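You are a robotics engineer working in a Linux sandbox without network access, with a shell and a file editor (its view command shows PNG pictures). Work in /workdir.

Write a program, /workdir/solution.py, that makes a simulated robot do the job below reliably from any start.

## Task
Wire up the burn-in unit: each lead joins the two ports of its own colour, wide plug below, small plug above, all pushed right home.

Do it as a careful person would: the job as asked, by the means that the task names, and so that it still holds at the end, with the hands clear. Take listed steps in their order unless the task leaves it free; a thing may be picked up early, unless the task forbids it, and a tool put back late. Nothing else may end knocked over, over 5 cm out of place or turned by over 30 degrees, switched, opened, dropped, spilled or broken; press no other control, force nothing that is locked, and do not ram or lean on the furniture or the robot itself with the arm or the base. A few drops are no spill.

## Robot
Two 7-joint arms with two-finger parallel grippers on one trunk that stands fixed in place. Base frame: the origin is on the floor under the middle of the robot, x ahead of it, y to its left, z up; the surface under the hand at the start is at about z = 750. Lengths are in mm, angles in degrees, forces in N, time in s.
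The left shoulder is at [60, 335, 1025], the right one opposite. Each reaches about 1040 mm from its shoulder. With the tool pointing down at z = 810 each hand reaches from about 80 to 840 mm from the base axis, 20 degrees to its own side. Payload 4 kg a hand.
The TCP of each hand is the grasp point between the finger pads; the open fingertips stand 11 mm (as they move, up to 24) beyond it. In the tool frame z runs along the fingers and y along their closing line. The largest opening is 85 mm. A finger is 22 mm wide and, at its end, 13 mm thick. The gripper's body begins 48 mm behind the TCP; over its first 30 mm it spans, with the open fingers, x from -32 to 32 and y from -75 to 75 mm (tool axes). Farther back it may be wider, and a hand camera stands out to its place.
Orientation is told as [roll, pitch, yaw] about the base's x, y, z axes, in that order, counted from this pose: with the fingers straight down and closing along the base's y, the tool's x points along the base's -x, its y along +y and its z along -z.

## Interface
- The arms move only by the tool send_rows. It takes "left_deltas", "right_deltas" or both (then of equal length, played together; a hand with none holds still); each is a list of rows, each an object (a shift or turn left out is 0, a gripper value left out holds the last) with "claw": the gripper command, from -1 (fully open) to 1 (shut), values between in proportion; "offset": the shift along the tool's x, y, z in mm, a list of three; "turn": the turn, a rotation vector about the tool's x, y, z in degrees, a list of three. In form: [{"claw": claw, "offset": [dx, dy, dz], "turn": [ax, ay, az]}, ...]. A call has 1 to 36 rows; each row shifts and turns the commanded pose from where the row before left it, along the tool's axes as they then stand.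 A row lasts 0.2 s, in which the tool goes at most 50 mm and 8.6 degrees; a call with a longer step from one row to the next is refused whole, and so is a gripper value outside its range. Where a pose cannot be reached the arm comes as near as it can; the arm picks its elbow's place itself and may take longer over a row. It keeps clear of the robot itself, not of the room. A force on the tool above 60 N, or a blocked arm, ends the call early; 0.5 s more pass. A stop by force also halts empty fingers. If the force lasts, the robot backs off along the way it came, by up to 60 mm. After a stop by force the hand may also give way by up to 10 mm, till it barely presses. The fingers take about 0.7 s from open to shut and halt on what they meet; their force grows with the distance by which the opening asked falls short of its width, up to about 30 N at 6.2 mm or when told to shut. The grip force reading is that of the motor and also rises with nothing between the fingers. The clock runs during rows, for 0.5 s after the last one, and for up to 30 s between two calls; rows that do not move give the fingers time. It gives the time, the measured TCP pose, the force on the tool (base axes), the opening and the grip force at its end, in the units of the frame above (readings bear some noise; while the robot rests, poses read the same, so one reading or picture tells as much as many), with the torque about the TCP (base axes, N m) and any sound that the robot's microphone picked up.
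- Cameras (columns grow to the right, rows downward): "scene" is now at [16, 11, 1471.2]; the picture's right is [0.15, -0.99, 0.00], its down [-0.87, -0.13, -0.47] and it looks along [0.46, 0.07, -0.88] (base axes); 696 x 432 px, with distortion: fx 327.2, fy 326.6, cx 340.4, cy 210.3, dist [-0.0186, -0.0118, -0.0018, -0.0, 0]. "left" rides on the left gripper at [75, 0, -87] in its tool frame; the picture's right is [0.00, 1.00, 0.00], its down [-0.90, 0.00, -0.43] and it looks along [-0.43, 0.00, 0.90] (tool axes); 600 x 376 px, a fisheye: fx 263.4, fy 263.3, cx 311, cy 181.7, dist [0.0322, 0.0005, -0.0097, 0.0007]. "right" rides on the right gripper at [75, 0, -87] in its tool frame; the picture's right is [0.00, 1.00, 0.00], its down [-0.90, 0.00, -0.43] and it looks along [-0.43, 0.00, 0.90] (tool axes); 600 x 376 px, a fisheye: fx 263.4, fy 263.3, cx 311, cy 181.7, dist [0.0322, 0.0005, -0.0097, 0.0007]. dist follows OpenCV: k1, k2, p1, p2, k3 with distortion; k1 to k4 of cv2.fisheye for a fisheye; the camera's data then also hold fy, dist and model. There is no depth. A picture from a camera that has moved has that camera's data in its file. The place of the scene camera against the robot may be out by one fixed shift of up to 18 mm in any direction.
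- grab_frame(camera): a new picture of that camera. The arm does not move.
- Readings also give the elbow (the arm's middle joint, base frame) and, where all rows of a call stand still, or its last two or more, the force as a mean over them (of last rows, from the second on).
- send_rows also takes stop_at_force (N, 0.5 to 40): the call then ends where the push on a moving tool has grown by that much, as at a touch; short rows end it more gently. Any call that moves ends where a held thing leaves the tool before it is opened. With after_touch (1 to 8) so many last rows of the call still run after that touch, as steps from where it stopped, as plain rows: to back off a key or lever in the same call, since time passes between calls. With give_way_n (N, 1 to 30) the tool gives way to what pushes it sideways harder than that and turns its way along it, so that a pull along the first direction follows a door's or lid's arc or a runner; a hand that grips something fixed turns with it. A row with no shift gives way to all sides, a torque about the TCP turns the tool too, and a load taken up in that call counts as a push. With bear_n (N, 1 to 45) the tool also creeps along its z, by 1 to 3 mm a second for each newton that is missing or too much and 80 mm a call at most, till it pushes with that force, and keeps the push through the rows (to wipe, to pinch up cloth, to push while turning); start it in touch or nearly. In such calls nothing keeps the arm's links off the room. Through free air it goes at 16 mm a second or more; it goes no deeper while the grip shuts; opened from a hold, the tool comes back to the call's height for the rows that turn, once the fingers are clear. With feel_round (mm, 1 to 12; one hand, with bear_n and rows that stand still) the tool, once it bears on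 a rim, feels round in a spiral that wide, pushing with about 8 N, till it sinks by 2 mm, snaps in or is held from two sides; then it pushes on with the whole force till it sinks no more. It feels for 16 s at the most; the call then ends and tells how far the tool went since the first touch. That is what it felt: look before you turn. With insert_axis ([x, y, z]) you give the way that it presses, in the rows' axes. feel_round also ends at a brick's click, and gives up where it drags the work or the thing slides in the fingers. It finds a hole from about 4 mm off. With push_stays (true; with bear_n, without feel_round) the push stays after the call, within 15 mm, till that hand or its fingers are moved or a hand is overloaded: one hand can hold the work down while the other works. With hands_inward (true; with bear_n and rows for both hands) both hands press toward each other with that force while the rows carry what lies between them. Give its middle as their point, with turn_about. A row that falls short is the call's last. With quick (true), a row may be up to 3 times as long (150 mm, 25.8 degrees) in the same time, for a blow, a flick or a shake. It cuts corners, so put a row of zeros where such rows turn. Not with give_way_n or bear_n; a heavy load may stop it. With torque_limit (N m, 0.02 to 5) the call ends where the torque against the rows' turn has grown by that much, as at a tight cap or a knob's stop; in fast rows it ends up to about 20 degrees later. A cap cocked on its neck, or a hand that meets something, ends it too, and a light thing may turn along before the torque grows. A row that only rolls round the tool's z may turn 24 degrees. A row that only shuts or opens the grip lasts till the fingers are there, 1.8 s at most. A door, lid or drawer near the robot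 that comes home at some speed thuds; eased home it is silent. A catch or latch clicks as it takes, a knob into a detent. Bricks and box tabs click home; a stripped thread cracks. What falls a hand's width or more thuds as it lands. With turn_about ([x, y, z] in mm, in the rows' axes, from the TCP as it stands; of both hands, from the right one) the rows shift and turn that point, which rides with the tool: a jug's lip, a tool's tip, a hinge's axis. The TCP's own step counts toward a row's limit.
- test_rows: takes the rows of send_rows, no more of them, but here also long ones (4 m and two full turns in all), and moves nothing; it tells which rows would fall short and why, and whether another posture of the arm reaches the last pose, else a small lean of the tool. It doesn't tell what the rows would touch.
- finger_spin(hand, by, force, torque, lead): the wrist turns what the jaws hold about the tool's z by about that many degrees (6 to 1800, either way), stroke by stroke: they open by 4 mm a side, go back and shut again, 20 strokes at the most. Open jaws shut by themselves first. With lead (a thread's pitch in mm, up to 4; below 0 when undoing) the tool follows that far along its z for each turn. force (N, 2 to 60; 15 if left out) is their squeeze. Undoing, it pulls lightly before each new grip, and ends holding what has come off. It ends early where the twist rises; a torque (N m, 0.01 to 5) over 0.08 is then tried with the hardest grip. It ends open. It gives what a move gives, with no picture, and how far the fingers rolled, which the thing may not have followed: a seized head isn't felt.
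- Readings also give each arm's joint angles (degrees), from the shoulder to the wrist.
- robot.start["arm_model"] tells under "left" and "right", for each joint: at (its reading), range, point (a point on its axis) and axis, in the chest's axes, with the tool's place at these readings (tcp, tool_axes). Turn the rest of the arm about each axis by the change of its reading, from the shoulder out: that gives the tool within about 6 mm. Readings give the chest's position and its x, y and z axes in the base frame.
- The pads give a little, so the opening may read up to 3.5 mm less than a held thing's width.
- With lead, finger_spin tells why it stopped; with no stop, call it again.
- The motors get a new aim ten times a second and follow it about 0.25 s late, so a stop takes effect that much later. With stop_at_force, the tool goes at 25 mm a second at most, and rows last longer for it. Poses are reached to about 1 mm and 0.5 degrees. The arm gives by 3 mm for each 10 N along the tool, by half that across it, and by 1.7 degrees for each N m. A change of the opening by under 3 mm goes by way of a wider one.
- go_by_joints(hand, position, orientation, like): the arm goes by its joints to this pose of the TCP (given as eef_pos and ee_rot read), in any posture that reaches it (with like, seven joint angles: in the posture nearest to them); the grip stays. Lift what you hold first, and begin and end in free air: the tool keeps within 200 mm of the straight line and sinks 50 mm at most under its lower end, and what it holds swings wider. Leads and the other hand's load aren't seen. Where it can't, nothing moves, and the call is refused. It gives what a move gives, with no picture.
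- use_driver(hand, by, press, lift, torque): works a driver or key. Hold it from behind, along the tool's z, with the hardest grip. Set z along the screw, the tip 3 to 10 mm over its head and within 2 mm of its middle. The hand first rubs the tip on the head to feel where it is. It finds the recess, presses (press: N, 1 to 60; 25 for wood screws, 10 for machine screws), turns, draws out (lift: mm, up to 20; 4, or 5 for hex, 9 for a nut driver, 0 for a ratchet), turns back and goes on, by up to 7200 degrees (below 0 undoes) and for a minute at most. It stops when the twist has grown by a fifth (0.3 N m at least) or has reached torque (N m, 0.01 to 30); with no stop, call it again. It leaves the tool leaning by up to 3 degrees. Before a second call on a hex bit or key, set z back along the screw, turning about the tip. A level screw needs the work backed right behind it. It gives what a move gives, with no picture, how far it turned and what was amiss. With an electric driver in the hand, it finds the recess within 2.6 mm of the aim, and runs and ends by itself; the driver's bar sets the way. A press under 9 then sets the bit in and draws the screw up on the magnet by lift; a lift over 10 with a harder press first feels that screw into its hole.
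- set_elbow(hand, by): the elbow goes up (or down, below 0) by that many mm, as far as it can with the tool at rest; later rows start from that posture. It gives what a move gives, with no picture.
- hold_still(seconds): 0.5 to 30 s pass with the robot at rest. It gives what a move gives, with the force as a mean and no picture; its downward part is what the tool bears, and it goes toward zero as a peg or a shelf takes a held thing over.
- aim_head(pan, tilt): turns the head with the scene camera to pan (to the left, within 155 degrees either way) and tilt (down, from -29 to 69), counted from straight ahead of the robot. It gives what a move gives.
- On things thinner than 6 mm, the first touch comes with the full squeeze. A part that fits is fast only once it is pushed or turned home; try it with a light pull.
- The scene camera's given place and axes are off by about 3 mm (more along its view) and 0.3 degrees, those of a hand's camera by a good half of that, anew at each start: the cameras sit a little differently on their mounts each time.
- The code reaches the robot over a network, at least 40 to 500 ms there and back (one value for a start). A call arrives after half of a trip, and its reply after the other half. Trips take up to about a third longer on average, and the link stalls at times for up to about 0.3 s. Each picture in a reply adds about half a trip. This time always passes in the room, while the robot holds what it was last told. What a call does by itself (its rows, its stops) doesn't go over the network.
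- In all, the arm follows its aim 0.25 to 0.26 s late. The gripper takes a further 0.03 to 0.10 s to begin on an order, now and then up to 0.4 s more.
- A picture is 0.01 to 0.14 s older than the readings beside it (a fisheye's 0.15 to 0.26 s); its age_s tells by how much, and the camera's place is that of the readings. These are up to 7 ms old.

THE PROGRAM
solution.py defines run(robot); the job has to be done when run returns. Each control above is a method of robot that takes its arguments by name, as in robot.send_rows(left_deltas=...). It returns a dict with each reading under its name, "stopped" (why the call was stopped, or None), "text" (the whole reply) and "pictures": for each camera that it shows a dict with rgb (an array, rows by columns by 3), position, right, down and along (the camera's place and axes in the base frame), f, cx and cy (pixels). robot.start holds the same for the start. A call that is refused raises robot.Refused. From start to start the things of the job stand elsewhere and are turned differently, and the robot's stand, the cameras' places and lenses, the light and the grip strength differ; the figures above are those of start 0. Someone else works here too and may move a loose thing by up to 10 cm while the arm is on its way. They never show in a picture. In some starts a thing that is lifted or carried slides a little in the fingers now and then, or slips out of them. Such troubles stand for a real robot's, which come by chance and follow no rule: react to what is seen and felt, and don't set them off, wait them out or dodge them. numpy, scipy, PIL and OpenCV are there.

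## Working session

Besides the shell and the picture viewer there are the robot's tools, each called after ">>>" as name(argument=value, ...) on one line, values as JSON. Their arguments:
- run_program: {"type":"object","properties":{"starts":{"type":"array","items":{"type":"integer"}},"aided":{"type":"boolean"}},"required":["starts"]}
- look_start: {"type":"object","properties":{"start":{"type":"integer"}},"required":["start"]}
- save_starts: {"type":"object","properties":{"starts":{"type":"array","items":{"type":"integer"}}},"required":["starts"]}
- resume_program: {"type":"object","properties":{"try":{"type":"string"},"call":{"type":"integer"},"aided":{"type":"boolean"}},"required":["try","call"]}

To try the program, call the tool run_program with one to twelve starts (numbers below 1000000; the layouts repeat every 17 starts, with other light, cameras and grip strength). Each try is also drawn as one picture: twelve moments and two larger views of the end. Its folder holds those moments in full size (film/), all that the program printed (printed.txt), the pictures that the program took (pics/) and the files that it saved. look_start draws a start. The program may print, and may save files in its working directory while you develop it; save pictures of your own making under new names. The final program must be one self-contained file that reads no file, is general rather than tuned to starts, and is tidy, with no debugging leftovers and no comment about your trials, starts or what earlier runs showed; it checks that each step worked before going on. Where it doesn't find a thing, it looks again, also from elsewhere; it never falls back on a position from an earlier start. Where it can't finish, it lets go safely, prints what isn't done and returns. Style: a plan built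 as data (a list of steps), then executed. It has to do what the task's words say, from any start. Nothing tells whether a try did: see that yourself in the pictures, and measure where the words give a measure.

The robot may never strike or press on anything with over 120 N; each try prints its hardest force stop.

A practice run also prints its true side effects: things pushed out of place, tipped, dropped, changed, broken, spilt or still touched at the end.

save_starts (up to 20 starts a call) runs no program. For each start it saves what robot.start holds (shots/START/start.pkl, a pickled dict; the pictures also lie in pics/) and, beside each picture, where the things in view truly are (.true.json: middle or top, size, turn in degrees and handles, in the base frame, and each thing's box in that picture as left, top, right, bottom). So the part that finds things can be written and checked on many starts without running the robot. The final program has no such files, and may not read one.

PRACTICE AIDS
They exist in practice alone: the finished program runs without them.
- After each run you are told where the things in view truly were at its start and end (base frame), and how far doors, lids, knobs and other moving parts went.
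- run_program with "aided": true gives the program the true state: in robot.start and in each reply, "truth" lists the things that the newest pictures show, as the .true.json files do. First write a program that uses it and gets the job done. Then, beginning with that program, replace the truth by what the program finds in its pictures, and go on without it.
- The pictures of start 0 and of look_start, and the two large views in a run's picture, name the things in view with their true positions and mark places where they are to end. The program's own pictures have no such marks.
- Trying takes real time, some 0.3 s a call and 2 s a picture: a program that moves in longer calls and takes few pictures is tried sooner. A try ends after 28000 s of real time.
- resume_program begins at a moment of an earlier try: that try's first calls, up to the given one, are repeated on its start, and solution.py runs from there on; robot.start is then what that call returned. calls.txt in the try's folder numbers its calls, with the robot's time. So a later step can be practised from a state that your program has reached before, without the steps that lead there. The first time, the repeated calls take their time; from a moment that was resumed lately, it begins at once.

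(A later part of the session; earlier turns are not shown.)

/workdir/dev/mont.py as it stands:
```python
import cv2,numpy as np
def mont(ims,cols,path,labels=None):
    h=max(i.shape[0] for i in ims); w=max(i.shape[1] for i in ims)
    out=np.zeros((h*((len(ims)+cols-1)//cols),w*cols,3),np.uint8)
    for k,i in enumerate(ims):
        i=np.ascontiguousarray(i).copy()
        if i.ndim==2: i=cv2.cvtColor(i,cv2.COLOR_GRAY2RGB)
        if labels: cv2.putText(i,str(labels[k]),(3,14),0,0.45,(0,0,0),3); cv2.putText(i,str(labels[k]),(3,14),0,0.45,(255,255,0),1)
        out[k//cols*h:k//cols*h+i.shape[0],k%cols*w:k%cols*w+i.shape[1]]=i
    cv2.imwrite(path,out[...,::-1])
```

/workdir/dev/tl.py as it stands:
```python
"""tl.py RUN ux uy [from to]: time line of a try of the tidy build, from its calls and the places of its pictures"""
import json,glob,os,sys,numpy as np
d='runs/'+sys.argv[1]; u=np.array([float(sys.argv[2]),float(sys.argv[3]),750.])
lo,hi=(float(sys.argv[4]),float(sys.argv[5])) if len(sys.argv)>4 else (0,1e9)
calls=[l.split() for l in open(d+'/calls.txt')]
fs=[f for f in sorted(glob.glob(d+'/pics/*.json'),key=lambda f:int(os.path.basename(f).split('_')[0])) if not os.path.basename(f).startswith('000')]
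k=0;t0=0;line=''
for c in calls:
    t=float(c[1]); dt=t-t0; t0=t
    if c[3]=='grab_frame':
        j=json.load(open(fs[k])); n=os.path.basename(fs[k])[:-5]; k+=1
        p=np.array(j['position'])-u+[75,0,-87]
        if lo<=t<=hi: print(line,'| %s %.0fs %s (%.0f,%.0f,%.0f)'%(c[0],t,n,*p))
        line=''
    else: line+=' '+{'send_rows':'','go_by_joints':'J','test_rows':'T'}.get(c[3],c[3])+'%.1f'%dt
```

```bash
cd /workdir && python3 dev/tl.py 039_start2122 490 -110 2330 9000 | cut -c1-170; echo; python3 dev/tl.py 039_start2077 590 90 1820 9000 | cut -c1-170; echo; python3 dev/tl.py 039_start2086 540 40 2500 9000 | cut -c1-170; grep -n -A42 "^def measure_seat" solution.py
```

```text
 T2.5 T0.4 T0.4 1.4 J3.5 J7.3 1.9 4.9 1.1 1.9 2.5 1.3 8.1 8.1 8.1 8.1 8.1 8.2 8.1 5.5 2.5 6.1 1.2 4.1 5.9 1.4 1.5 2.9 | 972 2379s 1041_right (-136,-75,224)
 2.1 | 974 2381s 1043_right (-157,-3,134)
 1.9 | 976 2384s 1045_right (-157,-80,136)
 1.9 | 978 2386s 1047_right (-217,-43,135)
 T1.3 3.9 4.9 1.1 1.8 1.1 1.3 6.0 8.1 8.1 2.5 1.1 3.8 1.3 1.5 1.4 J4.8 2.0 | 997 2442s 1066_right (64,-244,160)
 1.9 | 999 2444s 1068_right (64,-176,161)
 2.1 | 1001 2447s 1071_right (64,-105,161)
 1.8 | 1003 2449s 1073_right (65,-37,161)
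 2.1 | 1005 2452s 1075_right (65,34,160)
 1.8 | 1007 2454s 1077_right (65,104,160)
 1.6 J5.7 J4.6 2.1 | 1012 2468s 1082_left (66,177,160)
 2.0 | 1014 2471s 1084_left (66,244,160)

 T2.2 T0.1 1.2 4.5 1.6 0.7 1.0 7.8 7.7 7.8 7.8 7.7 7.8 7.8 7.7 1.8 2.1 5.8 0.8 0.7 3.5 1.0 1.1 1.2 2.6 | 907 1838s 972_left (-137,-76,225)
 1.7 | 909 1840s 974_left (-134,-14,134)
 1.4 | 911 1841s 976_left (-133,-91,135)
 1.4 | 913 1842s 978_left (-194,-51,132)
 T1.1 3.6 4.6 1.3 0.8 1.0 5.7 7.8 7.6 2.1 0.8 3.6 0.9 1.2 1.0 J3.6 J4.5 1.8 | 932 1895s 997_right (62,-246,160)
 1.6 | 934 1897s 999_right (62,-176,162)
 1.2 J5.2 J5.1 1.8 | 939 1910s 1004_left (66,-108,161)
 1.4 | 941 1912s 1006_left (64,-37,160)
 1.6 | 943 1914s 1008_left (65,35,160)
 1.4 | 945 1915s 1010_left (65,103,160)
 1.0 1.3 | 948 1918s 1013_left (66,173,161)
 1.4 | 950 1919s 1015_left (65,244,159)

 2.6 J5.1 J5.4 T0.2 4.4 4.6 1.0 1.7 0.9 1.1 8.0 5.9 1.0 J1.9 3.1 0.9 1.0 3.9 1.3 1.3 2.3 J4.9 0.9 5.1 5.9 0.9 4.1 1.1 1.3 1.5 1.1 J4.2 J4.2 1.9 | 1214 2579s 1284_right (6
 1.6 | 1216 2580s 1286_right (65,-172,161)
 1.8 | 1218 2582s 1288_right (65,-103,160)
 1.6 | 1220 2584s 1290_right (66,-34,161)
 1.4 J5.7 J4.7 1.8 | 1225 2598s 1295_left (64,36,160)
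 1.8 | 1227 2600s 1297_left (63,105,160)
 1.2 1.5 | 1230 2603s 1300_left (64,176,160)
 1.7 | 1232 2605s 1303_left (64,247,160)
511:def measure_seat(views, home):
512-    """How far a plug's rear stands out from its place when right home; infinite if none is seen there."""
513-    step = 0.25
514-    length, width, height = BODY[home.kind]
515-    outs, sides = np.arange(-3.0, 11.1, step), np.arange(-6.0, 6.1, step)
516-    shifts = grid(-outs, sides, [0.0])
517-    corner = np.array([[-length / 2, y, 0.0] for y in np.linspace(3.5, width / 2 - 1.0, 3)])
518-    flank = np.array([[x - length / 2, width / 2, 0.0] for x in (1.5, 3.0, 4.5, 6.0)])
519-    strengths = []
520-    for view in views:
521-        eye = (view.centre - home.centre) @ home.axes
522-        edges = []
523-        for points, outward in ((corner, [-1, 0, 0]), (flank, [0, 1, 0])):
524-            for mirror in ([1, 1, 1], [1, -1, 1]):
525-                edge, normal = points * mirror, np.multiply(outward, mirror)
526-                edge = shifts + edge + height / 2 * UP * np.sign((edge[0] - eye) @ normal)
527-                inside, outside = (view.sample(view.balanced, home.point(edge + gap * normal)) for gap in (-0.9, 0.9))
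528-                own = nearest_colour(inside) == NAMES.index(home.colour)
529-                edges.append((np.linalg.norm(inside - outside, axis=-1).clip(0, 120) * own).mean(-1))
530-        strengths.append(edges)
531-    edges = np.max(strengths, 0)
532-    score = np.sqrt(edges).sum(0)
533-    i, j = np.unravel_index(score.argmax(), score.shape)
534-    return outs[i] if np.sort(edges[:, i, j])[1] > 15.0 else np.inf
535-
536-
537-# ---------------------------------------------------------------- the cables
538-
539-CELL, STRIDE = 1.5, 4.0
540-
541-
542-class Chart:
543-    """What lies around a place: the last view gives the colours, the others give the heights."""
544-
545-    def __init__(self, views, unit, middle, half):
546-        self.eye = views[-1].centre
547-        steps = np.arange(-half, half, CELL)
548-        self.corner = np.array([middle[0] - half, middle[1] - half, TABLE_Z])
549-        plane = [middle[0], middle[1], TABLE_Z] + grid(steps, steps, [0.0])[:, :, 0]
550-        self.shares = np.array([views[-1].sample(strand, plane) for strand in views[-1].strands])
551-        self.shares[NAMES.index("black")] = (1.25 * self.shares[NAMES.index("black")] - 0.25).clip(0)
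552-        self.heights = self.match_heights(views, plane)
553-
```

```bash
cd /workdir; md5sum solution.py dev/v9/solution.py; wc -l solution.py; ls -d *039* runs/*039* 2>/dev/null | head -20
```

```text
56c0951c34ab23998cb09b6667e19098  solution.py
56c0951c34ab23998cb09b6667e19098  dev/v9/solution.py
1729 solution.py
runs/039_start2074
runs/039_start2077
runs/039_start2079
runs/039_start2081
runs/039_start2083
runs/039_start2084
runs/039_start2086
runs/039_start2087
runs/039_start2090
runs/039_start2096
runs/039_start2105
runs/039_start2122
```

```bash
cd /workdir; python3 dev/tl.py 039_start2090 540 -60 850 1300 | head -150
```

```text
 T1.8 3.3 4.8 1.2 1.2 1.0 1.9 1.2 1.3 6.1 8.1 8.2 2.4 1.1 1.1 3.1 7.2 1.2 1.5 2.5 | 449 902s 500_right (-132,-336,224)
 2.3 | 451 905s 502_right (-135,-206,226)
 2.3 | 453 907s 504_right (-134,-73,226)
 2.3 | 455 910s 506_right (-131,54,224)
 J5.8 J4.5 1.5 | 459 922s 510_left (-136,186,225)
 2.3 | 461 925s 512_left (-139,314,225)
 J5.1 J5.7 2.0 | 465 938s 516_right (-124,109,133)
 1.8 | 467 940s 518_right (-121,36,132)
 1.9 | 469 942s 520_right (-184,75,140)
 T3.5 T0.4 1.5 4.9 1.1 1.9 1.1 1.4 8.1 8.1 8.1 8.0 8.1 8.1 8.1 8.2 2.9 6.5 4.9 4.1 1.2 1.6 1.4 3.1 | 494 1049s 547_right (-135,-333,226)
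 2.6 | 496 1052s 550_right (-27,-250,135)
 1.9 | 498 1054s 552_right (-27,-325,136)
 1.9 | 500 1057s 554_right (-89,-286,135)
 T1.6 3.1 4.9 1.1 1.0 1.2 1.6 1.1 1.5 6.1 6.9 2.4 3.7 1.4 1.5 2.7 | 517 1099s 571_right (-134,-335,224)
 2.2 | 519 1101s 573_right (-131,-204,225)
 2.3 | 521 1104s 575_right (-135,-77,225)
 2.3 | 523 1107s 577_right (-134,55,226)
 J6.0 J4.4 1.5 | 527 1119s 582_left (-136,186,224)
 2.2 | 529 1122s 584_left (-140,316,223)
 J5.1 J3.7 1.9 | 533 1133s 588_right (-4,-167,134)
 1.8 | 535 1135s 590_right (-5,-246,136)
 1.8 | 537 1137s 592_right (-68,-204,134)
 2.7 | 539 1140s 594_right (1,-128,134)
 1.8 | 541 1143s 596_right (5,-204,138)
 1.9 | 543 1145s 598_right (-58,-164,135)
 3.0 | 545 1148s 600_right (-44,-119,136)
 2.0 | 547 1151s 602_right (-41,-196,133)
 1.9 | 549 1153s 604_right (-102,-159,136)
 2.3 | 551 1156s 606_right (-105,-170,204)
 2.4 | 553 1158s 608_right (-100,-41,200)
 3.1 | 555 1162s 610_right (-104,-301,204)
 1.4 J3.9 1.7 | 559 1169s 614_right (-105,91,200)
 1.3 J6.0 J4.5 1.7 | 564 1183s 620_left (-107,221,201)
 2.3 | 566 1186s 622_left (-107,351,200)
 1.4 J3.2 J3.8 1.8 | 571 1197s 627_right (-7,-167,139)
 1.9 | 573 1199s 629_right (-6,-244,133)
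 2.0 | 575 1201s 631_right (-70,-206,135)
 T2.9 T0.4 1.7 4.9 1.2 1.1 1.7 1.1 1.7 1.0 1.9 1.5 1.3 1.5 1.9 2.2 | 592 1230s 648_right (-132,-335,227)
 2.2 | 594 1232s 650_right (-134,-204,225)
 2.3 | 596 1235s 652_right (-134,-77,225)
 2.3 | 598 1237s 654_right (-134,53,227)
 J5.7 J4.5 1.5 | 602 1249s 659_left (-137,186,224)
 2.4 | 604 1252s 661_left (-138,313,224)
 J3.9 J3.8 1.9 | 608 1262s 665_right (-15,-147,135)
 1.9 | 610 1264s 667_right (-14,-220,136)
 2.0 | 612 1267s 669_right (-80,-184,133)
 2.3 | 614 1269s 671_right (-102,-171,201)
 2.4 | 616 1272s 673_right (-105,-300,201)
 2.9 | 618 1276s 675_right (-106,-37,203)
 2.4 | 620 1278s 677_right (-104,91,199)
 1.3 J5.8 J4.6 1.8 | 625 1292s 682_left (-106,221,200)
 2.3 | 627 1295s 684_left (-106,352,204)
```

```bash
cd /workdir; cat runs/039_start2090/printed.txt | tail -20; ls runs/039_start2090 runs/039_start2090/film; cat dev/pp.py; sed -n 1,400p dev/p6_job.py
```

```text
Not done: these plugs are not right home: purple small
runs/039_start2090:
calls.txt
film
film.png
pics
printed.txt
solution.py

runs/039_start2090/film:
00_0s.png
01_60s.png
02_152s.png
03_241s.png
04_373s.png
05_723s.png
06_897s.png
07_1243s.png
08_1546s.png
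09_1914s.png
10_2612s.png
11_2831s.png
"""pp.py RUN n n n : the program's pictures, upright, as a montage"""
import sys,glob,cv2; sys.path.insert(0,'dev')
from mont import *
ims=[];labs=[]
for n in sys.argv[2:]:
    f=glob.glob('runs/%s/pics/%03d_*.png'%(sys.argv[1],int(n)))[0]
    im=cv2.imread(f)[...,::-1][:300,60:560][::-1,::-1].copy(); ims.append(im); labs.append(n)
mont(ims,min(3,len(ims)),'v/a.png',labs)


# ---------------------------------------------------------------- the job

ATTEMPTS, SECOND_PLUG_ATTEMPTS, MISSES, DRAGS, ROUNDS = 14, 7, 2, 3, 3
LOOK_HEIGHT, CARRY_HEIGHT, HANG_HEIGHT = 135.0, 120.0, 410.0
SHED_HEIGHTS = (580.0, 545.0, 510.0)  # this high, a lead that hangs on the lifted one slides off
CLOSE_VIEWS = ((45.0, 38.0, LOOK_HEIGHT), (45.0, -38.0, LOOK_HEIGHT), (-15.0, 0.0, LOOK_HEIGHT))
WIDE_VIEWS = ((80.0, 38.0, 185.0), (80.0, -38.0, 185.0), (20.0, 0.0, 185.0))
LOOPS_X, WAITING_X = -140.0, -168.0  # how far out the plugged leads hang, and where the others wait
BRINK_X = -250.0  # a lead with its plugs farther out may slide off the bench
LANES = np.linspace(-305.0, 325.0, 8)
STATIONS = (-335.0, -205.0, -75.0, 55.0, 185.0, 315.0)
VANTAGES = ((-135.0, 0.0, 225.0), (-105.0, 35.0, 200.0))  # from where the bench is looked at, at each station
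CHECK_STATIONS = (-210.0, -70.0, 70.0, 210.0)
HANG_TWIST = 50.0
RELEASE_HEIGHT = TIP_BEYOND_TCP + 2.5
SKIM = 12.0  # fingers raised by this much clear what lies on the table
SNAG, TOUCH, PUSH, PULL = 5.0, 6.0, 22.0, 25.0


def other_kind(kind):
    return next(other for other in BODY if other != kind)


def count_near(places, point, within):
    return sum(np.linalg.norm((point - place)[:2]) < within for place in places)


@dataclass
class Sighting:
    """A plug as a hand has seen it, with what lies around it and the run of its cable."""
    plug: Plug
    chart: Chart
    cable: np.ndarray

    def grips(self):
        return body_grips(self.chart, self.plug, self.cable) + cable_grips(self.chart, self.plug, self.cable)


@dataclass
class Move:
    """A hand, its grip on a lead, and the poses that it then takes the lead through."""
    cost: float
    hand: Hand
    grip: Grip
    route: list
    spot: np.ndarray = None  # where this leaves a plug lying
    ending: str = "put down"  # or "plug in", or "hand across" and then plug in
    lifts: bool = False  # whether the whole lead comes off the table


class Job:
    """What is known of the scene, and the steps that the plan is made of."""

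    def __init__(self, robot):
        self.robot = robot
        self.hands = [Hand(robot, "left"), Hand(robot, "right")]
        self.unit = None
        self.vantage = VANTAGES[0]
        self.views = {}  # the view from each station, as long as nothing has been moved
        self.whereabouts = {}  # about where along the unit each lead's loose plugs lie
        self.row = []  # the colours of the leads from right to left
        self.drags = Counter()
        self.tried = {colour: [] for colour in NAMES}  # where a lead has been gripped and laid
        self.snags = {colour: [] for colour in NAMES}  # where it was gripped when it caught on another
        self.seated = set()
        self.checked = set()
        self.pressed = set()
        self.felt_on_edge = {}  # for plugs that lay otherwise than they looked
        self.misses = Counter()  # how often a plug did not go in from where it lies

    def hand_over(self, point, hand=None):
        """Bring a hand high over the point, and the other away: the one on that side, unless another is named."""
        hand = hand or self.hands[int(point[1] < 0)]
        self.other_hand(hand).park()
        if hand.parked or np.linalg.norm((hand.position - point)[:2]) > 330.0 or abs(tool_yaw(hand.axes)) > 60.0:
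            hand.travel(at_height(point, 230.0), self.unit.yaw)
        return hand

    def hand_for(self, *points):
        """The hand that is better placed for the points, for the first of them above all."""
        return max(self.hands, key=lambda hand: ([hand.spans(at_height(point, LOOK_HEIGHT)) for point in points],
                                                 hand.side * np.sum(points, 0)[1]))

    def other_hand(self, hand):
        return self.hands[hand is self.hands[0]]

    def look(self, hand, place, offsets):
        """Views from these offsets of a place in the unit's frame."""
        return [hand.look_from(self.unit.point([place[0] + dx, place[1] + dy, z]), tool_pose(self.unit.yaw))
                for dx, dy, z in offsets]

    def home(self, colour, kind):
        """The plug as it sits when it is right home."""
        centre = self.unit.port(colour, kind) - (BODY[kind][0] / 2 - 1.0) * self.unit.inward
        return Plug(colour, kind, centre, turn(self.unit.yaw))

    def loose(self, colour):
        return [kind for kind in BODY if (colour, kind) not in self.seated]

    # -- getting to know the scene

    def spot_unit(self):
        for hand in self.hands:
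            hand.park()
        for pan, tilt in ((0, 58), (0, 48), (15, 55), (-15, 55)):
            self.robot.aim_head(pan=pan, tilt=tilt)
            self.robot.hold_still(seconds=0.5)
            self.unit = find_unit(View(self.robot.grab_frame(camera="scene")["pictures"]["scene"]))
            if self.unit is not None:
                return True
        return False

    def survey_unit(self):
        stations = [(-10, 160, 185, 0, -25), (-20, 190, 170, 50, -20), (-20, 110, 170, -50, -20),
                    (-45, 90, 105, 0, -25), (-45, 210, 105, 0, -25), (-70, 140, 110, 0, 0)]
        albums = [[], []]
        for back in (0.0, 25.0, -15.0):
            for hand, album in zip(self.hands, albums):
                self.hand_over(self.unit.point([-90.0, 170.0 * hand.side, 0.0]), hand)
                album[:0] = [hand.look_from(self.unit.point([x - back, y * hand.side, z]),
                                            tool_pose(self.unit.yaw + yaw * hand.side, pitch)).picture
                             for x, y, z, yaw, pitch in stations]
            rough = [find_unit(View(album[0]), self.unit) or self.unit for album in albums]
            fit = measure_unit(albums, Unit(np.mean([u.origin for u in rough], 0), np.mean([u.yaw for u in rough])))
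            if fit is not None:
                self.unit, (self.hands[0].fix, self.hands[1].fix) = fit
                self.unit.slots = read_port_colours([View(picture, hand.fix) for hand, album in zip(self.hands, albums)
                                                     for picture in album], self.unit)
                return True
        return False

    def view_from(self, station):
        if station not in self.views:
            hand = self.hand_over(self.unit.point([self.vantage[0], station, 0.0]))
            self.views[station], = self.look(hand, (0.0, station), [self.vantage])
        return self.views[station]

    def survey(self):
        """The views from all stations along the bench."""
        return [self.view_from(station) for station in (STATIONS if self.hands[0].parked else STATIONS[::-1])]

    @cached_property
    def floor(self):
        return Floor(self.survey(), self.unit)

    def forget_sights(self, vantage=VANTAGES[0]):
        self.vantage = vantage
        self.views.clear()
        self.checked.clear()
        vars(self).pop("floor", None)

    def survey_leads(self):
        """Note where the leads lie, and in which order."""
        self.survey()
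        tails = {}
        for colour in NAMES:
            plugs = [plug for station in STATIONS for plug in self.plugs_at(station, colour, 80.0)]
            plug = max(plugs, key=lambda plug: plug.score, default=self.home(colour, "wide"))
            self.whereabouts[colour] = self.unit.local(plug.centre)[1]
            tails[colour] = self.unit.local(plug.point([-70.0, 0.0, 0.0]))[1]
        self.row = sorted(NAMES, key=tails.get)

    def order_leads(self):
        """From right to left, but such that few wide plugs have to go in under a cable from the port above."""
        slots, order = self.unit.slots, []
        while len(order) < len(NAMES):
            waiting = [colour for colour in NAMES if colour not in order]
            above = [colour for colour in waiting if order and slots[colour, "small"] == slots[order[-1], "wide"]]
            order.append(max(above or waiting, key=lambda colour: slots[colour, "wide"]))
        return order

    # -- finding a plug

    def spot(self, views, colour, xs, ys, heights):
        """Rough poses of loose plugs on the mat, leaving out the unit and the plugs that sit in it."""
        place = grid(np.arange(*xs, 2.0), np.arange(*ys, 2.0), [0.0])[:, :, 0]
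        area, view = self.unit.point(place), views[-1]
        x, y, _ = np.moveaxis(place, -1, 0)
        allowed = (x < -6.0) | (np.abs(y) > UNIT_HALF_WIDTH + 16.0)
        allowed &= (x > AREA_X[0]) & (y > AREA_Y[0] - 8.0) & (y < AREA_Y[1])
        mat = whole_mat(view.sample((view.classes == BARE) | ~view.open_sight, area, 1.0) > 0.5)
        allowed &= cv2.erode(mat.astype(np.uint8), np.ones((5, 5))) > 0
        homes = [self.home(*key).centre for key in self.seated if key[0] == colour]
        for home in homes:
            allowed &= np.linalg.norm(area - home, axis=2) < CABLE_LENGTH + 45.0
        for home in homes * (len(views) == 1):
            allowed &= np.linalg.norm(view.project(area + heights[0] * UP) - view.project(home), axis=2) > 12.0
        return [plug for plug in spot_plugs(views, colour, area, allowed, heights)
                if plug.kind in self.loose(colour) and all(np.linalg.norm(plug.centre - home) > 15.0 for home in homes)]

    def plugs_at(self, station, colour, reach=130.0):
        """What looks like a plug of the colour from a station, best first."""
        ys = station - reach, station + reach
        return self.spot([self.view_from(station)], colour, (-300.0, AREA_X[1]), ys, [5])

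    def guesses(self, colour, kind=None):
        """Where a loose plug of the colour may lie: the likely places from station to station, then the others,
        and then all over again as it looks from elsewhere."""
        for vantage in sorted(VANTAGES, key=lambda vantage: vantage != self.vantage):
            if vantage != self.vantage:
                self.forget_sights(vantage)
            doubtful = []
            for station in sorted(STATIONS, key=lambda y: abs(y - self.whereabouts[colour])):
                plugs = self.plugs_at(station, colour)
                likely = [plug for plug in plugs if plug.score > max(0.45, 0.7 * plugs[0].score)]
                doubtful += plugs
                yield from sorted(likely, key=lambda p: p.kind != kind if kind else -p.centre @ self.unit.inward)
            yield from sorted(doubtful, key=lambda plug: -plug.score)[:8]

    def examine(self, hand, guess, offsets):
        """Three views of a place, and the plugs of the guess's colour that they show there."""
        x, y, _ = self.unit.local(guess.centre)
        middle = guess.point([-85.0, 0.0, 0.0]) if offsets is WIDE_VIEWS else guess.centre
        views = self.look(hand, self.unit.local(middle), offsets)
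        guesses = self.spot(views, guess.colour, (x - 60, x + 60), (y - 70, y + 70), [5, 12, 20, 30, 42])
        plugs = []
        while guesses and len(plugs) < 3:
            first = guesses[0]
            same = [g for g in guesses if np.linalg.norm(g.centre - first.centre) < 16.0]
            guesses = [g for g in guesses if np.linalg.norm(g.centre - first.centre) >= 16.0]
            plugs.append(fit_plug([g for g in same if g.score > first.score - 0.25][:4], views))
        return views, [lay_flat(plug) for plug in plugs if plug is not None and plug.score > 0.4]

    def find_plug(self, colour, kind=None):
        """A close look at one plug of a lead or, with no kind named, a wider one at its foremost plug."""
        examined = []
        for guess in self.guesses(colour, kind):
            if any(np.linalg.norm(guess.centre - point) < 35.0 for point in examined):
                continue
            examined.append(guess.centre)
            hand = self.hand_for(guess.centre, self.unit.port(colour, kind) if kind else guess.centre)
            views, plugs = self.examine(self.hand_over(guess.centre, hand), guess, CLOSE_VIEWS if kind else WIDE_VIEWS)
            plugs = sorted((plug for plug in plugs if kind in (None, plug.kind)), key=lambda plug: -plug.score)
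            if plugs:
                plug = plugs[0] if kind else max(plugs[:2], key=lambda plug: plug.centre @ self.unit.inward)
                if plug.on_edge != self.felt_on_edge.get(plug.key, plug.on_edge):
                    plug.axes = turn(plug.yaw, plug.pitch, np.sign(plug.roll + 1e-6) * (30.0 if plug.on_edge else 90.0))
                self.whereabouts[colour] = self.unit.local(plug.centre)[1]
                chart = Chart(views, self.unit, plug.point([-40.0, 0.0, 0.0]), 150.0)
                return Sighting(plug, chart, chart.trace(plug, 70.0 if kind else 160.0))
        return None

    # -- planning a move

    def usable(self, colour, grips):
        """Of the grips that keep clear of the unit, the cheapest for each place on the lead and turn of the hand."""
        grips = grips + [grip.leaning(angle) for grip in grips for angle in (-24.0, 24.0)
                         if grip.landing is grip.position and not all(hand.spans(grip.position) for hand in self.hands)]
        for grip in grips:
            grip.cost += (0.5 * count_near(self.tried[colour], grip.landing, 6.0)
                          + 1.7 * count_near(self.snags[colour], grip.position, 45.0)
                          + 0.3 * (abs(tool_yaw(grip.axes)) > 100.0))
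        ways = {}
        for grip in sorted(grips, key=lambda grip: grip.cost):
            way = grip.behind, tuple(np.round(grip.axes[:, 0], 1))
            if way not in ways and is_clear(grip, self.unit, self.seated):
                ways[way] = grip
        return list(ways.values())

    def best_lays(self, hand, colour, kind, anchored=False, lying=None):
        """A few good ways to lay a lead out, so that its plug of this kind can be plugged in from where it rests.
        If that plug is given as it is lying now, the lead is to be drawn out by it."""
        anchor = self.home(colour, other_kind(kind)).point([-20.0, 0.0, 0.0]) if anchored else None
        spots, headings, costs = self.floor.lays(colour, anchor, taut=lying is not None)
        port = at_height(self.home(colour, kind).centre, CARRY_HEIGHT + 21.0)
        takers = self.hands[::-1] if lying is not None and lying.on_edge else self.hands
        onward = [giver.spans(spots + 21.0 * UP, margin=30.0) & giver.spans(spots + LOOK_HEIGHT * UP, margin=25.0)
                  & taker.spans(port) for giver, taker in zip(self.hands, takers)]
        height = HANG_HEIGHT if lying is None else 21.0
        costs = costs + (1.5 if lying is None else 3.0) * ~np.any(onward, 0) + 0.2 * ~hand.spans(spots + height * UP)
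        if lying is not None:
            costs += np.linalg.norm(spots - lying.centre, axis=1) / 400.0
        lays = []
        for i in np.argsort(costs):
            lay = Lay(spots[i], headings[i], costs[i] + 0.3 * count_near(self.tried[colour], spots[i], 40.0))
            if (all(np.linalg.norm(lay.spot - other.spot) > 50.0 for other in lays)
                    and hand.spans(*hand.eased(lay.point(-10.0, height), TOOL_DOWN))):
                lays.append(lay)
            if len(lays) == 4:
                break
        return lays

    def plugging_route(self, plug):
        """The poses over and at the port, to see whether a hand gets there."""
        port = self.home(plug.colour, plug.kind).centre + 21.0 * UP
        return [(at_height(port, CARRY_HEIGHT + 21.0), tool_pose(self.unit.yaw)), (port, tool_pose(self.unit.yaw))]

    def drag_moves(self, sighting, spot):
        """Ways to drag a lead over the table by its cable till the plug lies on the spot, pointing at the unit."""
        plug, moves = sighting.plug, []
        for grip in self.usable(plug.colour, sighting.grips()):
            swing = self.unit.yaw - heading(plug.point([40.0, 0.0, 0.0]) - grip.position)
            height = max(grip.position[2] - TABLE_Z, RELEASE_HEIGHT + SKIM)
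            raised, axes = (at_height(grip.position, height), grip.axes), grip.facing(grip.forward + swing)
            goal = at_height(spot + turn(swing) @ (grip.position - plug.centre), height)
            cost = grip.cost + abs(grip.behind - 140.0) / 70.0 + 0.3 * (abs(tool_yaw(axes)) > 100.0)
            moves += [Move(cost, hand, grip, [raised, hand.eased(goal, axes)], spot) for hand in self.hands]
        return moves

    def lifting_moves(self, plug, grips):
        """Ways to lift a loose lead clear of the others and lay it out, to plug this end in or to put it down."""
        moves, wide = [], plug.kind == "wide"
        twist = HANG_TWIST if wide else -HANG_TWIST
        along, left, _ = turn(twist) @ [49.0, 10.0 if wide else -10.0, 0.0] - [55.0, 0.0, 0.0]
        for hand, plugging in product(self.hands, (False, True)):
            lays = self.best_lays(hand, plug.colour, other_kind(plug.kind) if plugging else "wide", plugging)
            for grip, lay in product(grips, lays):
                if not plugging or grip.for_plugging and not plug.on_edge and self.misses[plug.key] < MISSES:
                    axes = grip.facing(lay.heading)
                    route = [(at_height(grip.position, HANG_HEIGHT), grip.facing(grip.forward)),
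                             (lay.point(along, HANG_HEIGHT, left), grip.facing(lay.heading + twist)),
                             (lay.point(322.0, CARRY_HEIGHT + 21.0), axes)]
                    route += [] if plugging else [(lay.point(370.0, RELEASE_HEIGHT + SKIM), axes)]
                    cost = grip.cost + 0.7 * lay.cost
                    cost += (0.0 if wide else 1.0) if plugging else 2.0 + max(grip.behind, 0.0) / 150.0
                    route = [hand.eased(*pose) for pose in route]
                    moves.append(Move(cost, hand, grip, route, lay.spot, "plug in" if plugging else "put down", True))
        return moves

    def meeting_point(self, plug):
        """Where the plug's tip is to be when it passes from one hand to the other."""
        x, y, z = self.unit.point([-110.0, self.unit.local(self.unit.port(*plug.key))[1], 150.0])
        return np.array([x, np.clip(y, -200.0, 200.0), z])

    def plugging_moves(self, plug, grips):
        """Ways to take the loose plug of a half plugged lead straight to its port."""
        moves = []
        for grip, hand in product(grips, self.hands):
            if not grip.for_plugging or self.misses[plug.key] >= MISSES:
                continue
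            lifted = at_height(grip.position, CARRY_HEIGHT + 21.0), grip.axes
            if not plug.on_edge:
                moves.append(Move(grip.cost, hand, grip, [lifted], None, "plug in"))
            elif all(self.other_hand(hand).spans(*pose) for pose in self.plugging_route(plug)):
                hold = Hold(plug, grip, grip.position, grip.axes)
                offer = hold.pose(self.meeting_point(plug), 0.0, -45.0 * hand.side)
                moves.append(Move(grip.cost, hand, grip, [lifted, offer], None, "hand across"))
        return moves

    def stretching_moves(self, plug, grips):
        """Ways to draw a half plugged lead out straight, so that its loose plug comes to lie in the clear."""
        moves = []
        for hand in self.hands:
            for grip, lay in product(grips, self.best_lays(hand, plug.colour, plug.kind, True, plug)):
                axes, far = grip.facing(lay.heading + 180.0), np.linalg.norm(lay.spot - plug.centre) > 120.0
                height = grip.position[2] - TABLE_Z + (90.0 if far else 25.0)
                route = [(at_height(grip.position, height), grip.axes), (lay.point(grip.behind + 20.0, height), axes),
                         (lay.point(grip.behind, RELEASE_HEIGHT + SKIM), axes)]
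                cost = grip.cost + 0.7 * lay.cost + max(grip.behind, 0.0) / 100.0
                moves.append(Move(cost, hand, grip, [hand.eased(*pose) for pose in route], lay.spot))
        return moves

    def poses(self, plug, move):
        """All that the hand has to reach for a move."""
        grip = move.grip
        poses = [(at_height(grip.landing, LOOK_HEIGHT), grip.axes), (grip.position, grip.axes), *move.route]
        if move.ending == "plug in":
            poses += self.plugging_route(plug)
        elif move.ending == "put down":
            poses.append(move.hand.eased(at_height(poses[-1][0], LOOK_HEIGHT), poses[-1][1]))
        return poses

    def heightened(self, plug, move):
        """The lift by way of as high a pose as the hand reaches."""
        hand, grip = move.hand, move.grip
        for height, lean in product(SHED_HEIGHTS, (0.0, -16.0, -32.0)):
            top = hand.leaning(at_height(grip.position, height), grip.facing(grip.forward), lean)
            higher = replace(move, route=[move.route[0], top, *move.route[1:]])
            if hand.spans(*top, margin=10.0) and hand.can_reach(*self.poses(plug, higher)):
                return higher
        return move

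    def choose(self, plug, moves, most=np.inf):
        """The cheapest move that its hand can make; that hand is then over the plug."""
        tests = 0
        for move in sorted(moves, key=lambda move: move.cost + 0.15 * move.hand.parked):
            poses = self.poses(plug, move)
            if move.cost < most and tests < 25 and all(move.hand.spans(*pose) for pose in poses):
                tests += 1
                if self.hand_over(move.grip.landing, move.hand).can_reach(*poses):
                    return self.heightened(plug, move) if move.lifts else move
        return None

    # -- handling a lead

    def take_hold(self, plug, move):
        """Come down on the grip and shut the fingers; None, with the hand empty and clear, if it did not take."""
        hand, grip = self.hand_over(move.grip.landing, move.hand), move.grip
        self.tried[plug.colour].append(grip.landing)
        self.forget_sights()
        hover = grip.landing + SKIM * UP
        above = at_height(hover, max(LOOK_HEIGHT, hover[2] - TABLE_Z + 40.0))
        hand.move((above, grip.axes), opening=grip.opening, rest=2)
        if self.seated:
            hand.move((hover, grip.axes), step=5.0, stop_at_force=TOUCH)
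        else:
            hand.move((hover + 10.0 * UP, grip.axes), step=20.0)
        if not hand.stopped:
```

```bash
cd /workdir; sed -n 400,900p dev/p6_job.py
```

```text
        if not hand.stopped:
            hand.settle(hover, grip.axes)
            hand.move((grip.landing, grip.axes), step=3.0, stop_at_force=TOUCH)
        if np.linalg.norm(hand.position - grip.landing) < 3.5:
            hand.move((grip.position, grip.axes), step=4.0, stop_at_force=SNAG)
        if np.linalg.norm(hand.position - grip.position) < 3.5:
            hand.set_opening(0.0)
            if 0.5 < hand.width < BODY[plug.kind][1] + 5.0:
                return Hold(plug, grip, hand.position, hand.axes)
        self.let_go(hand, grip.opening)
        return None

    def carry(self, hand, *poses):
        """Move what the hand holds; once there are plugged leads, stop where it snags on one."""
        if self.seated:
            return hand.move(*poses, step=5.0, stop_at_force=SNAG)
        return hand.move(*poses, step=12.0)

    def let_go(self, hand, opening):
        hand.set_opening(opening)
        hand.shift(-25.0 * hand.axes[:, 2], step=12.0)
        hand.rise(TABLE_Z + LOOK_HEIGHT, step=20.0)

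    def put_down(self, hand):
        """Lower what the hand holds till it is on the table or on something, and let go."""
        position, axes = hand.aim
        opening = hand.width + 11.0
        if hand.width > 0.4:
            height = np.abs(axes[2]) @ [FINGER_LENGTH / 2, opening / 2 + FINGER_THICKNESS, TIP_BEYOND_TCP] + 2.5
            hand.move((at_height(position, height), axes), step=4.0, stop_at_force=TOUCH)
        self.let_go(hand, opening)

    def put_back(self, hand, hold):
        """Take what the hand still holds back to where it lay, but not right before the unit."""
        x, y, _ = self.unit.local(hold.position)
        place = self.unit.point([min(x, -75.0), y, min(hand.position[2] - TABLE_Z, CARRY_HEIGHT)])
        if hand.width > 0.4:
            self.carry(hand, (place, hold.axes))
        self.put_down(hand)

    def side_step(self, colour, kind):
        """The way round a cable that hangs from the port above."""
        slot = self.unit.slots[colour, kind]
        taken = [self.unit.slots[key] for key in self.seated if key[1] == "small"]
        if kind == "small" or slot not in taken:
            return np.zeros(3)
        side = max((1, -1), key=lambda side: (slot - side not in taken, side * PORT_Y[slot]))
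        return 35.0 * side * turn(self.unit.yaw)[:, 1]

    def push_home(self, hand, hold, roll):
        """Carry the plug over the other leads to its port and push it in; else take it back out."""
        inward = self.unit.inward
        mouth, axes = hold.pose(self.unit.port(*hold.plug.key), self.unit.yaw, roll)
        entry = mouth - 14.0 * inward + self.side_step(*hold.plug.key)
        height = CARRY_HEIGHT + hold.tip[2]
        if not (hold.across(hand.width) and self.carry(hand, (at_height(entry, height), axes))):
            return False
        hand.sounds = ""
        way_in = (entry, axes), (mouth - 6.0 * inward, axes)
        if any(hold.across(hand.width) and self.carry(hand, *way_in) for _ in range(2)):
            hand.settle(mouth - 6.0 * inward, axes)
            if hold.across(hand.width):
                hand.move((mouth + 34.0 * inward, axes), step=2.0, stop_at_force=TOUCH if roll else PUSH)
            if "snap" not in hand.sounds and hold.across(hand.width):
                hand.send([{}, {}], bear_n=PUSH, feel_round=5.0, insert_axis=(inward @ hand.axes).tolist())
            if "snap" in hand.sounds:
                return True
            hand.shift(-20.0 * inward, step=5.0)
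        self.carry(hand, (at_height(hand.position, height), axes))
        return False

    def plug_in(self, hand, hold):
        key = hold.plug.key
        if any(self.push_home(hand, hold, roll) for roll in hold.rolls(hand)):
            self.let_go(hand, BODY[hold.plug.kind][1] + 10.0)
            self.seated.add(key)
            self.pressed.discard(key)
        else:
            self.misses[key] += 1
            self.put_back(hand, hold)

    def hand_across(self, giver, hold):
        """Let the other hand take, across its width, a plug that is held out by its flat faces, and plug it in."""
        taker, meeting = self.other_hand(giver), self.meeting_point(hold.plug)
        flat = Plug(*hold.plug.key, hold.plug.centre, turn(hold.plug.yaw))
        position, axes = flat.point([-12.0, 0.0, 16.0]), tool_pose(flat.yaw)
        grip = Grip(position, position, axes, BODY[flat.kind][1] + 14.0, 12.0, flat.yaw, 0.0)
        taken = Hold(flat, grip, position, axes)
        position, axes = taken.pose(meeting, 0.0, -45.0 * taker.side)
        near = position - 60.0 * axes[:, 2], axes
        giver.settle(*hold.pose(meeting, 0.0, -45.0 * giver.side))
        taker.travel(meeting + [0.0, 260.0 * taker.side, 110.0])
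        taker.move(near, step=20.0, opening=grip.opening)
        taker.settle(*near)
        if hold.edgewise(giver.width) and taker.move((position, axes), step=4.0, stop_at_force=SNAG):
            taker.set_opening(0.0)
        keeper, leaver = (taker, giver) if taken.across(taker.width) else (giver, taker)
        leaver.set_opening(grip.opening)
        leaver.shift(-90.0 * leaver.axes[:, 2], step=12.0)
        leaver.park()
        keeper.set_opening(0.0)
        if keeper is taker:
            self.plug_in(taker, taken)
        else:
            self.misses[flat.key] += 1
            self.put_back(giver, hold)

    def follow(self, hold, move):
        """Take the lead along the route, and at its end put it down or see the plug into its port."""
        hand, plug = move.hand, hold.plug
        edgewise, across = hold.edgewise(hand.width), hold.across(hand.width)
        if not {"put down": True, "plug in": across, "hand across": edgewise}[move.ending]:
            self.misses[plug.key] += plug.key in self.felt_on_edge or not (edgewise or across)
            if edgewise or across:
                self.felt_on_edge[plug.key] = edgewise
            return self.put_down(hand)
        forward = turn(hold.grip.forward)[:, 0]
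        if not self.carry(hand, (hand.position - 10.0 * forward + 4.0 * UP, hand.axes), *move.route):
            if hand.width > 0.4:
                self.snags[plug.colour].append(hold.position)
            return self.put_back(hand, hold)
        if move.spot is not None:
            for key in product([plug.colour], BODY):
                self.felt_on_edge.pop(key, None)
                self.misses[key] *= key == plug.key and move.ending == "plug in"
            self.tried[plug.colour].append(move.spot)
            self.whereabouts[plug.colour] = self.unit.local(move.spot)[1]
        if move.ending == "put down":
            self.put_down(hand)
        elif move.ending == "hand across":
            self.hand_across(hand, hold)
        else:
            self.plug_in(hand, hold)

    def make(self, plug, move):
        hold = self.take_hold(plug, move)
        if hold is not None:
            self.follow(hold, move)

    def plug_first(self, colour):
        """Lift a loose lead clear of the others and plug one end in, or at least lay it out afresh."""
        self.survey()
        choices = []
        for kind in BODY:
            sighting = self.find_plug(colour, kind)
            if sighting is not None:
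                plug, grips = sighting.plug, self.usable(colour, sighting.grips())
                move = self.choose(plug, self.lifting_moves(plug, grips))
                choices += [(plug, move)] * (move is not None)
            if choices and choices[0][1].cost < 1.5:
                break
        if choices:
            self.make(*min(choices, key=lambda choice: choice[1].cost))
        return bool(choices)

    def shake_out(self, colour):
        """Lift a loose lead by its cable and lay it out afresh: its plugs are hidden, or one lies on the other."""
        for heap in self.floor.heaps(colour)[:4]:
            views = self.look(self.hand_over(heap, self.hand_for(heap)), self.unit.local(heap), WIDE_VIEWS)
            chart = Chart(views, self.unit, heap, 150.0)
            stand_ins = [Plug(colour, "wide", heap, turn(yaw)) for yaw in range(0, 360, 20)]
            runs = sorted(((plug, chart.trace(plug, 100.0)) for plug in stand_ins),
                          key=lambda run: -chart.likeness(colour, run[1]))[:4]
            grips = [grip for plug, cable in runs if chart.likeness(colour, cable) > 0.25 * len(cable)
                     for grip in cable_grips(chart, plug, cable)]
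            move = self.choose(runs[0][0], self.lifting_moves(runs[0][0], self.usable(colour, grips)))
            if move is not None:
                self.make(runs[0][0], move)
                return True
        return False

    def plug_second(self, colour, kind):
        """Plug in the other end of a half plugged lead, or at least take it to a better place."""
        sighting = self.find_plug(colour, kind)
        if sighting is None:
            return False
        plug, grips = sighting.plug, self.usable(colour, sighting.grips())
        move = (self.choose(plug, self.plugging_moves(plug, grips), 1.7)
                or self.choose(plug, self.stretching_moves(plug, grips), 4.0))
        if move is not None:
            self.make(plug, move)
        return move is not None

    def seated_grip(self, home, out=0.0):
        """The grip on a plug that sits in its port, standing out by so much."""
        position = home.point([-8.0 - out, 0.0, 0.0]) + (TIP_BEYOND_TCP - 4.0) * UP
        opening = BODY[home.kind][1] + 14.0
        return Grip(position, position, tool_pose(self.unit.yaw), opening, 8.0, self.unit.yaw, 0.0)

    def grip_seated(self, hand, home, grip):
        self.forget_sights()
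        position, axes = grip.position, grip.axes
        hand.move((at_height(position, 165.0), axes), opening=grip.opening, rest=2)
        if hand.move((position + SKIM * UP, axes), step=5.0, stop_at_force=TOUCH):
            hand.settle(position + SKIM * UP, axes)
            if hand.move((position, axes), step=3.0, stop_at_force=TOUCH):
                hand.set_opening(0.0)
                return Hold(home, grip, position, axes)
        self.let_go(hand, grip.opening)
        return None

    def unplug(self, colour, kind, plug_back):
        """Pull out the one plug of a lead that is in, to draw the other from where it lies and lay it anew."""
        home = self.home(colour, kind)
        drawn, aside = self.seated_grip(home, 22.0), self.seated_grip(home, 22.0)
        aside.position += self.side_step(colour, kind)
        aside.for_plugging = plug_back
        move = self.choose(home, self.lifting_moves(home, [aside]))
        hold = move and self.grip_seated(move.hand, home, self.seated_grip(home))
        if not hold:
            return False
        self.seated.discard((colour, kind))
        move.hand.move((drawn.position, drawn.axes), step=3.0, stop_at_force=PULL)
        self.carry(move.hand, (aside.position, aside.axes))
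        self.follow(hold, move)
        return True

    # -- the steps of the plan

    def room_to_drag(self, plug):
        """How far back a lead may be dragged before a neighbour that it takes along is at the brink."""
        y = self.unit.local(plug.point([-70.0, 0.0, 0.0]))[1]
        station = min(STATIONS, key=lambda station: abs(station - y))
        places = [self.unit.local(other.centre) for colour in NAMES if colour != plug.colour and self.loose(colour)
                  for other in self.plugs_at(station, colour, 190.0)[:3] if other.score > 0.5]
        return min((x - BRINK_X for x, other_y, _ in places if abs(other_y - y) < 100.0), default=np.inf)

    def draw_back(self, colour):
        """Drag a lead by its cable into its lane, out of the way of where the plugged leads will hang."""
        if len(self.loose(colour)) < 2 or self.drags[colour] >= DRAGS:
            return
        lane, guess = LANES[self.row.index(colour)], next(self.guesses(colour), None)
        if guess is None:
            return
        x, y, _ = self.unit.local(guess.centre)
        if x < LOOPS_X and (self.drags[colour] or self.seated or abs(y - lane) < 35.0):
            return
        goal_x = max(WAITING_X, x - self.room_to_drag(guess))
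        if goal_x > max(x - 25.0, WAITING_X):
            return
        self.drags[colour] += 1
        sighting = self.find_plug(colour)
        if sighting is not None:
            spot = self.unit.point([goal_x, lane + (20.0 if sighting.plug.kind == "wide" else -20.0), 0.0])
            move = self.choose(sighting.plug, self.drag_moves(sighting, spot))
            if move is not None:
                self.make(sighting.plug, move)

    def connect(self, colour):
        """Plug both ends of a lead in; where the second end will not come right, begin anew."""
        tries = restarts = 0
        for _ in range(ATTEMPTS):
            loose = self.loose(colour)
            if len(loose) == 2 and (self.plug_first(colour) or self.shake_out(colour)):
                tries = 0
            elif len(loose) == 1 and tries < SECOND_PLUG_ATTEMPTS and self.plug_second(colour, loose[0]):
                tries += 1
            elif len(loose) == 1 and self.unplug(colour, other_kind(loose[0]), plug_back=restarts == 0):
                tries, restarts = 0, restarts + 1
                if restarts > 1:
                    self.shake_out(colour)
            else:
                return

    def press_again(self, hand, home, out):
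        """Push home a plug that stands out by so much; where none was seen, feel for one. False if there is none."""
        seen = np.isfinite(out)
        hold = self.grip_seated(hand, home, self.seated_grip(home, out if seen else 0.0))
        felt = hold is not None and hold.across(hand.width)
        if felt:
            hand.shift(22.0 * self.unit.inward, step=2.0, stop_at_force=PUSH)
            self.pressed.add(home.key)
        if hold is not None:
            self.let_go(hand, hold.grip.opening)
        hand.rise(TABLE_Z + 165.0, step=20.0)
        return felt or seen and hold is None

    def check_ports(self, station):
        """Look from above at the ports near a station: press home what stands out, and note what is missing."""
        keys = [key for key, slot in self.unit.slots.items() if abs(PORT_Y[slot] - station) < 70.0]
        if self.checked.issuperset(self.seated.intersection(keys)):
            return
        hand = self.hand_over(self.unit.point([-60.0, station, 0.0]))
        for last in (False, False, True):
            hand.rise(TABLE_Z + 160.0)
            views = self.look(hand, (65.0, station), [(0.0, -35.0, 160.0), (0.0, 35.0, 160.0)])
            seats = {key: measure_seat(views, self.home(*key)) for key in keys}
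            self.checked.update(key for key in keys if seats[key] <= (2.6 if key in self.pressed else 1.4))
            self.seated.update(key for key in keys if np.isfinite(seats[key]))
            doubtful = [key for key in keys if key in self.seated and key not in self.checked]
            if last or not doubtful:
                return
            self.seated -= {key for key in doubtful if not self.press_again(hand, self.home(*key), seats[key])}

    def clear_hands(self):
        """Put down whatever is still held, and take both hands away."""
        for hand in self.hands:
            if hand.shut:
                self.put_down(hand)
            hand.park()


def build_plan(job):
    """The steps, each a method of the job with its arguments; a step with nothing left to do does nothing."""
    outside_in = job.row[:4] + job.row[:3:-1]
    order = job.order_leads()
    plan = [(job.draw_back, colour) for colour in outside_in]
    for i, colour in enumerate(order):
        plan += [(job.survey,)] + [(job.draw_back, waiting) for waiting in order[i:]] + [(job.connect, colour)]
    checking = [(job.check_ports, station) for station in CHECK_STATIONS]
    return plan + checking + (ROUNDS - 1) * ([(job.connect, colour) for colour in order] + checking) + checking


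def run(robot):
    job = Job(robot)
    if not (job.spot_unit() and job.survey_unit()):
        job.clear_hands()
        print("Not done: the unit was not found, so no lead is plugged in.")
        return
    job.survey_leads()
    for action, *arguments in build_plan(job):
        try:
            action(*arguments)
        except (robot.Refused, ValueError) as trouble:
            print("Broken off:", action.__name__, *arguments, "-", trouble)
            job.clear_hands()
    job.clear_hands()
    missing = [f"{colour} {kind}" for colour in NAMES for kind in BODY if (colour, kind) not in job.checked]
    print("Not done: these plugs are not right home: " + ", ".join(missing) if missing else "All leads are plugged in.")
```

```bash
cd /workdir; python3 dev/pp.py 039_start2090 500 547 571 648
```

```text
(no output)
```

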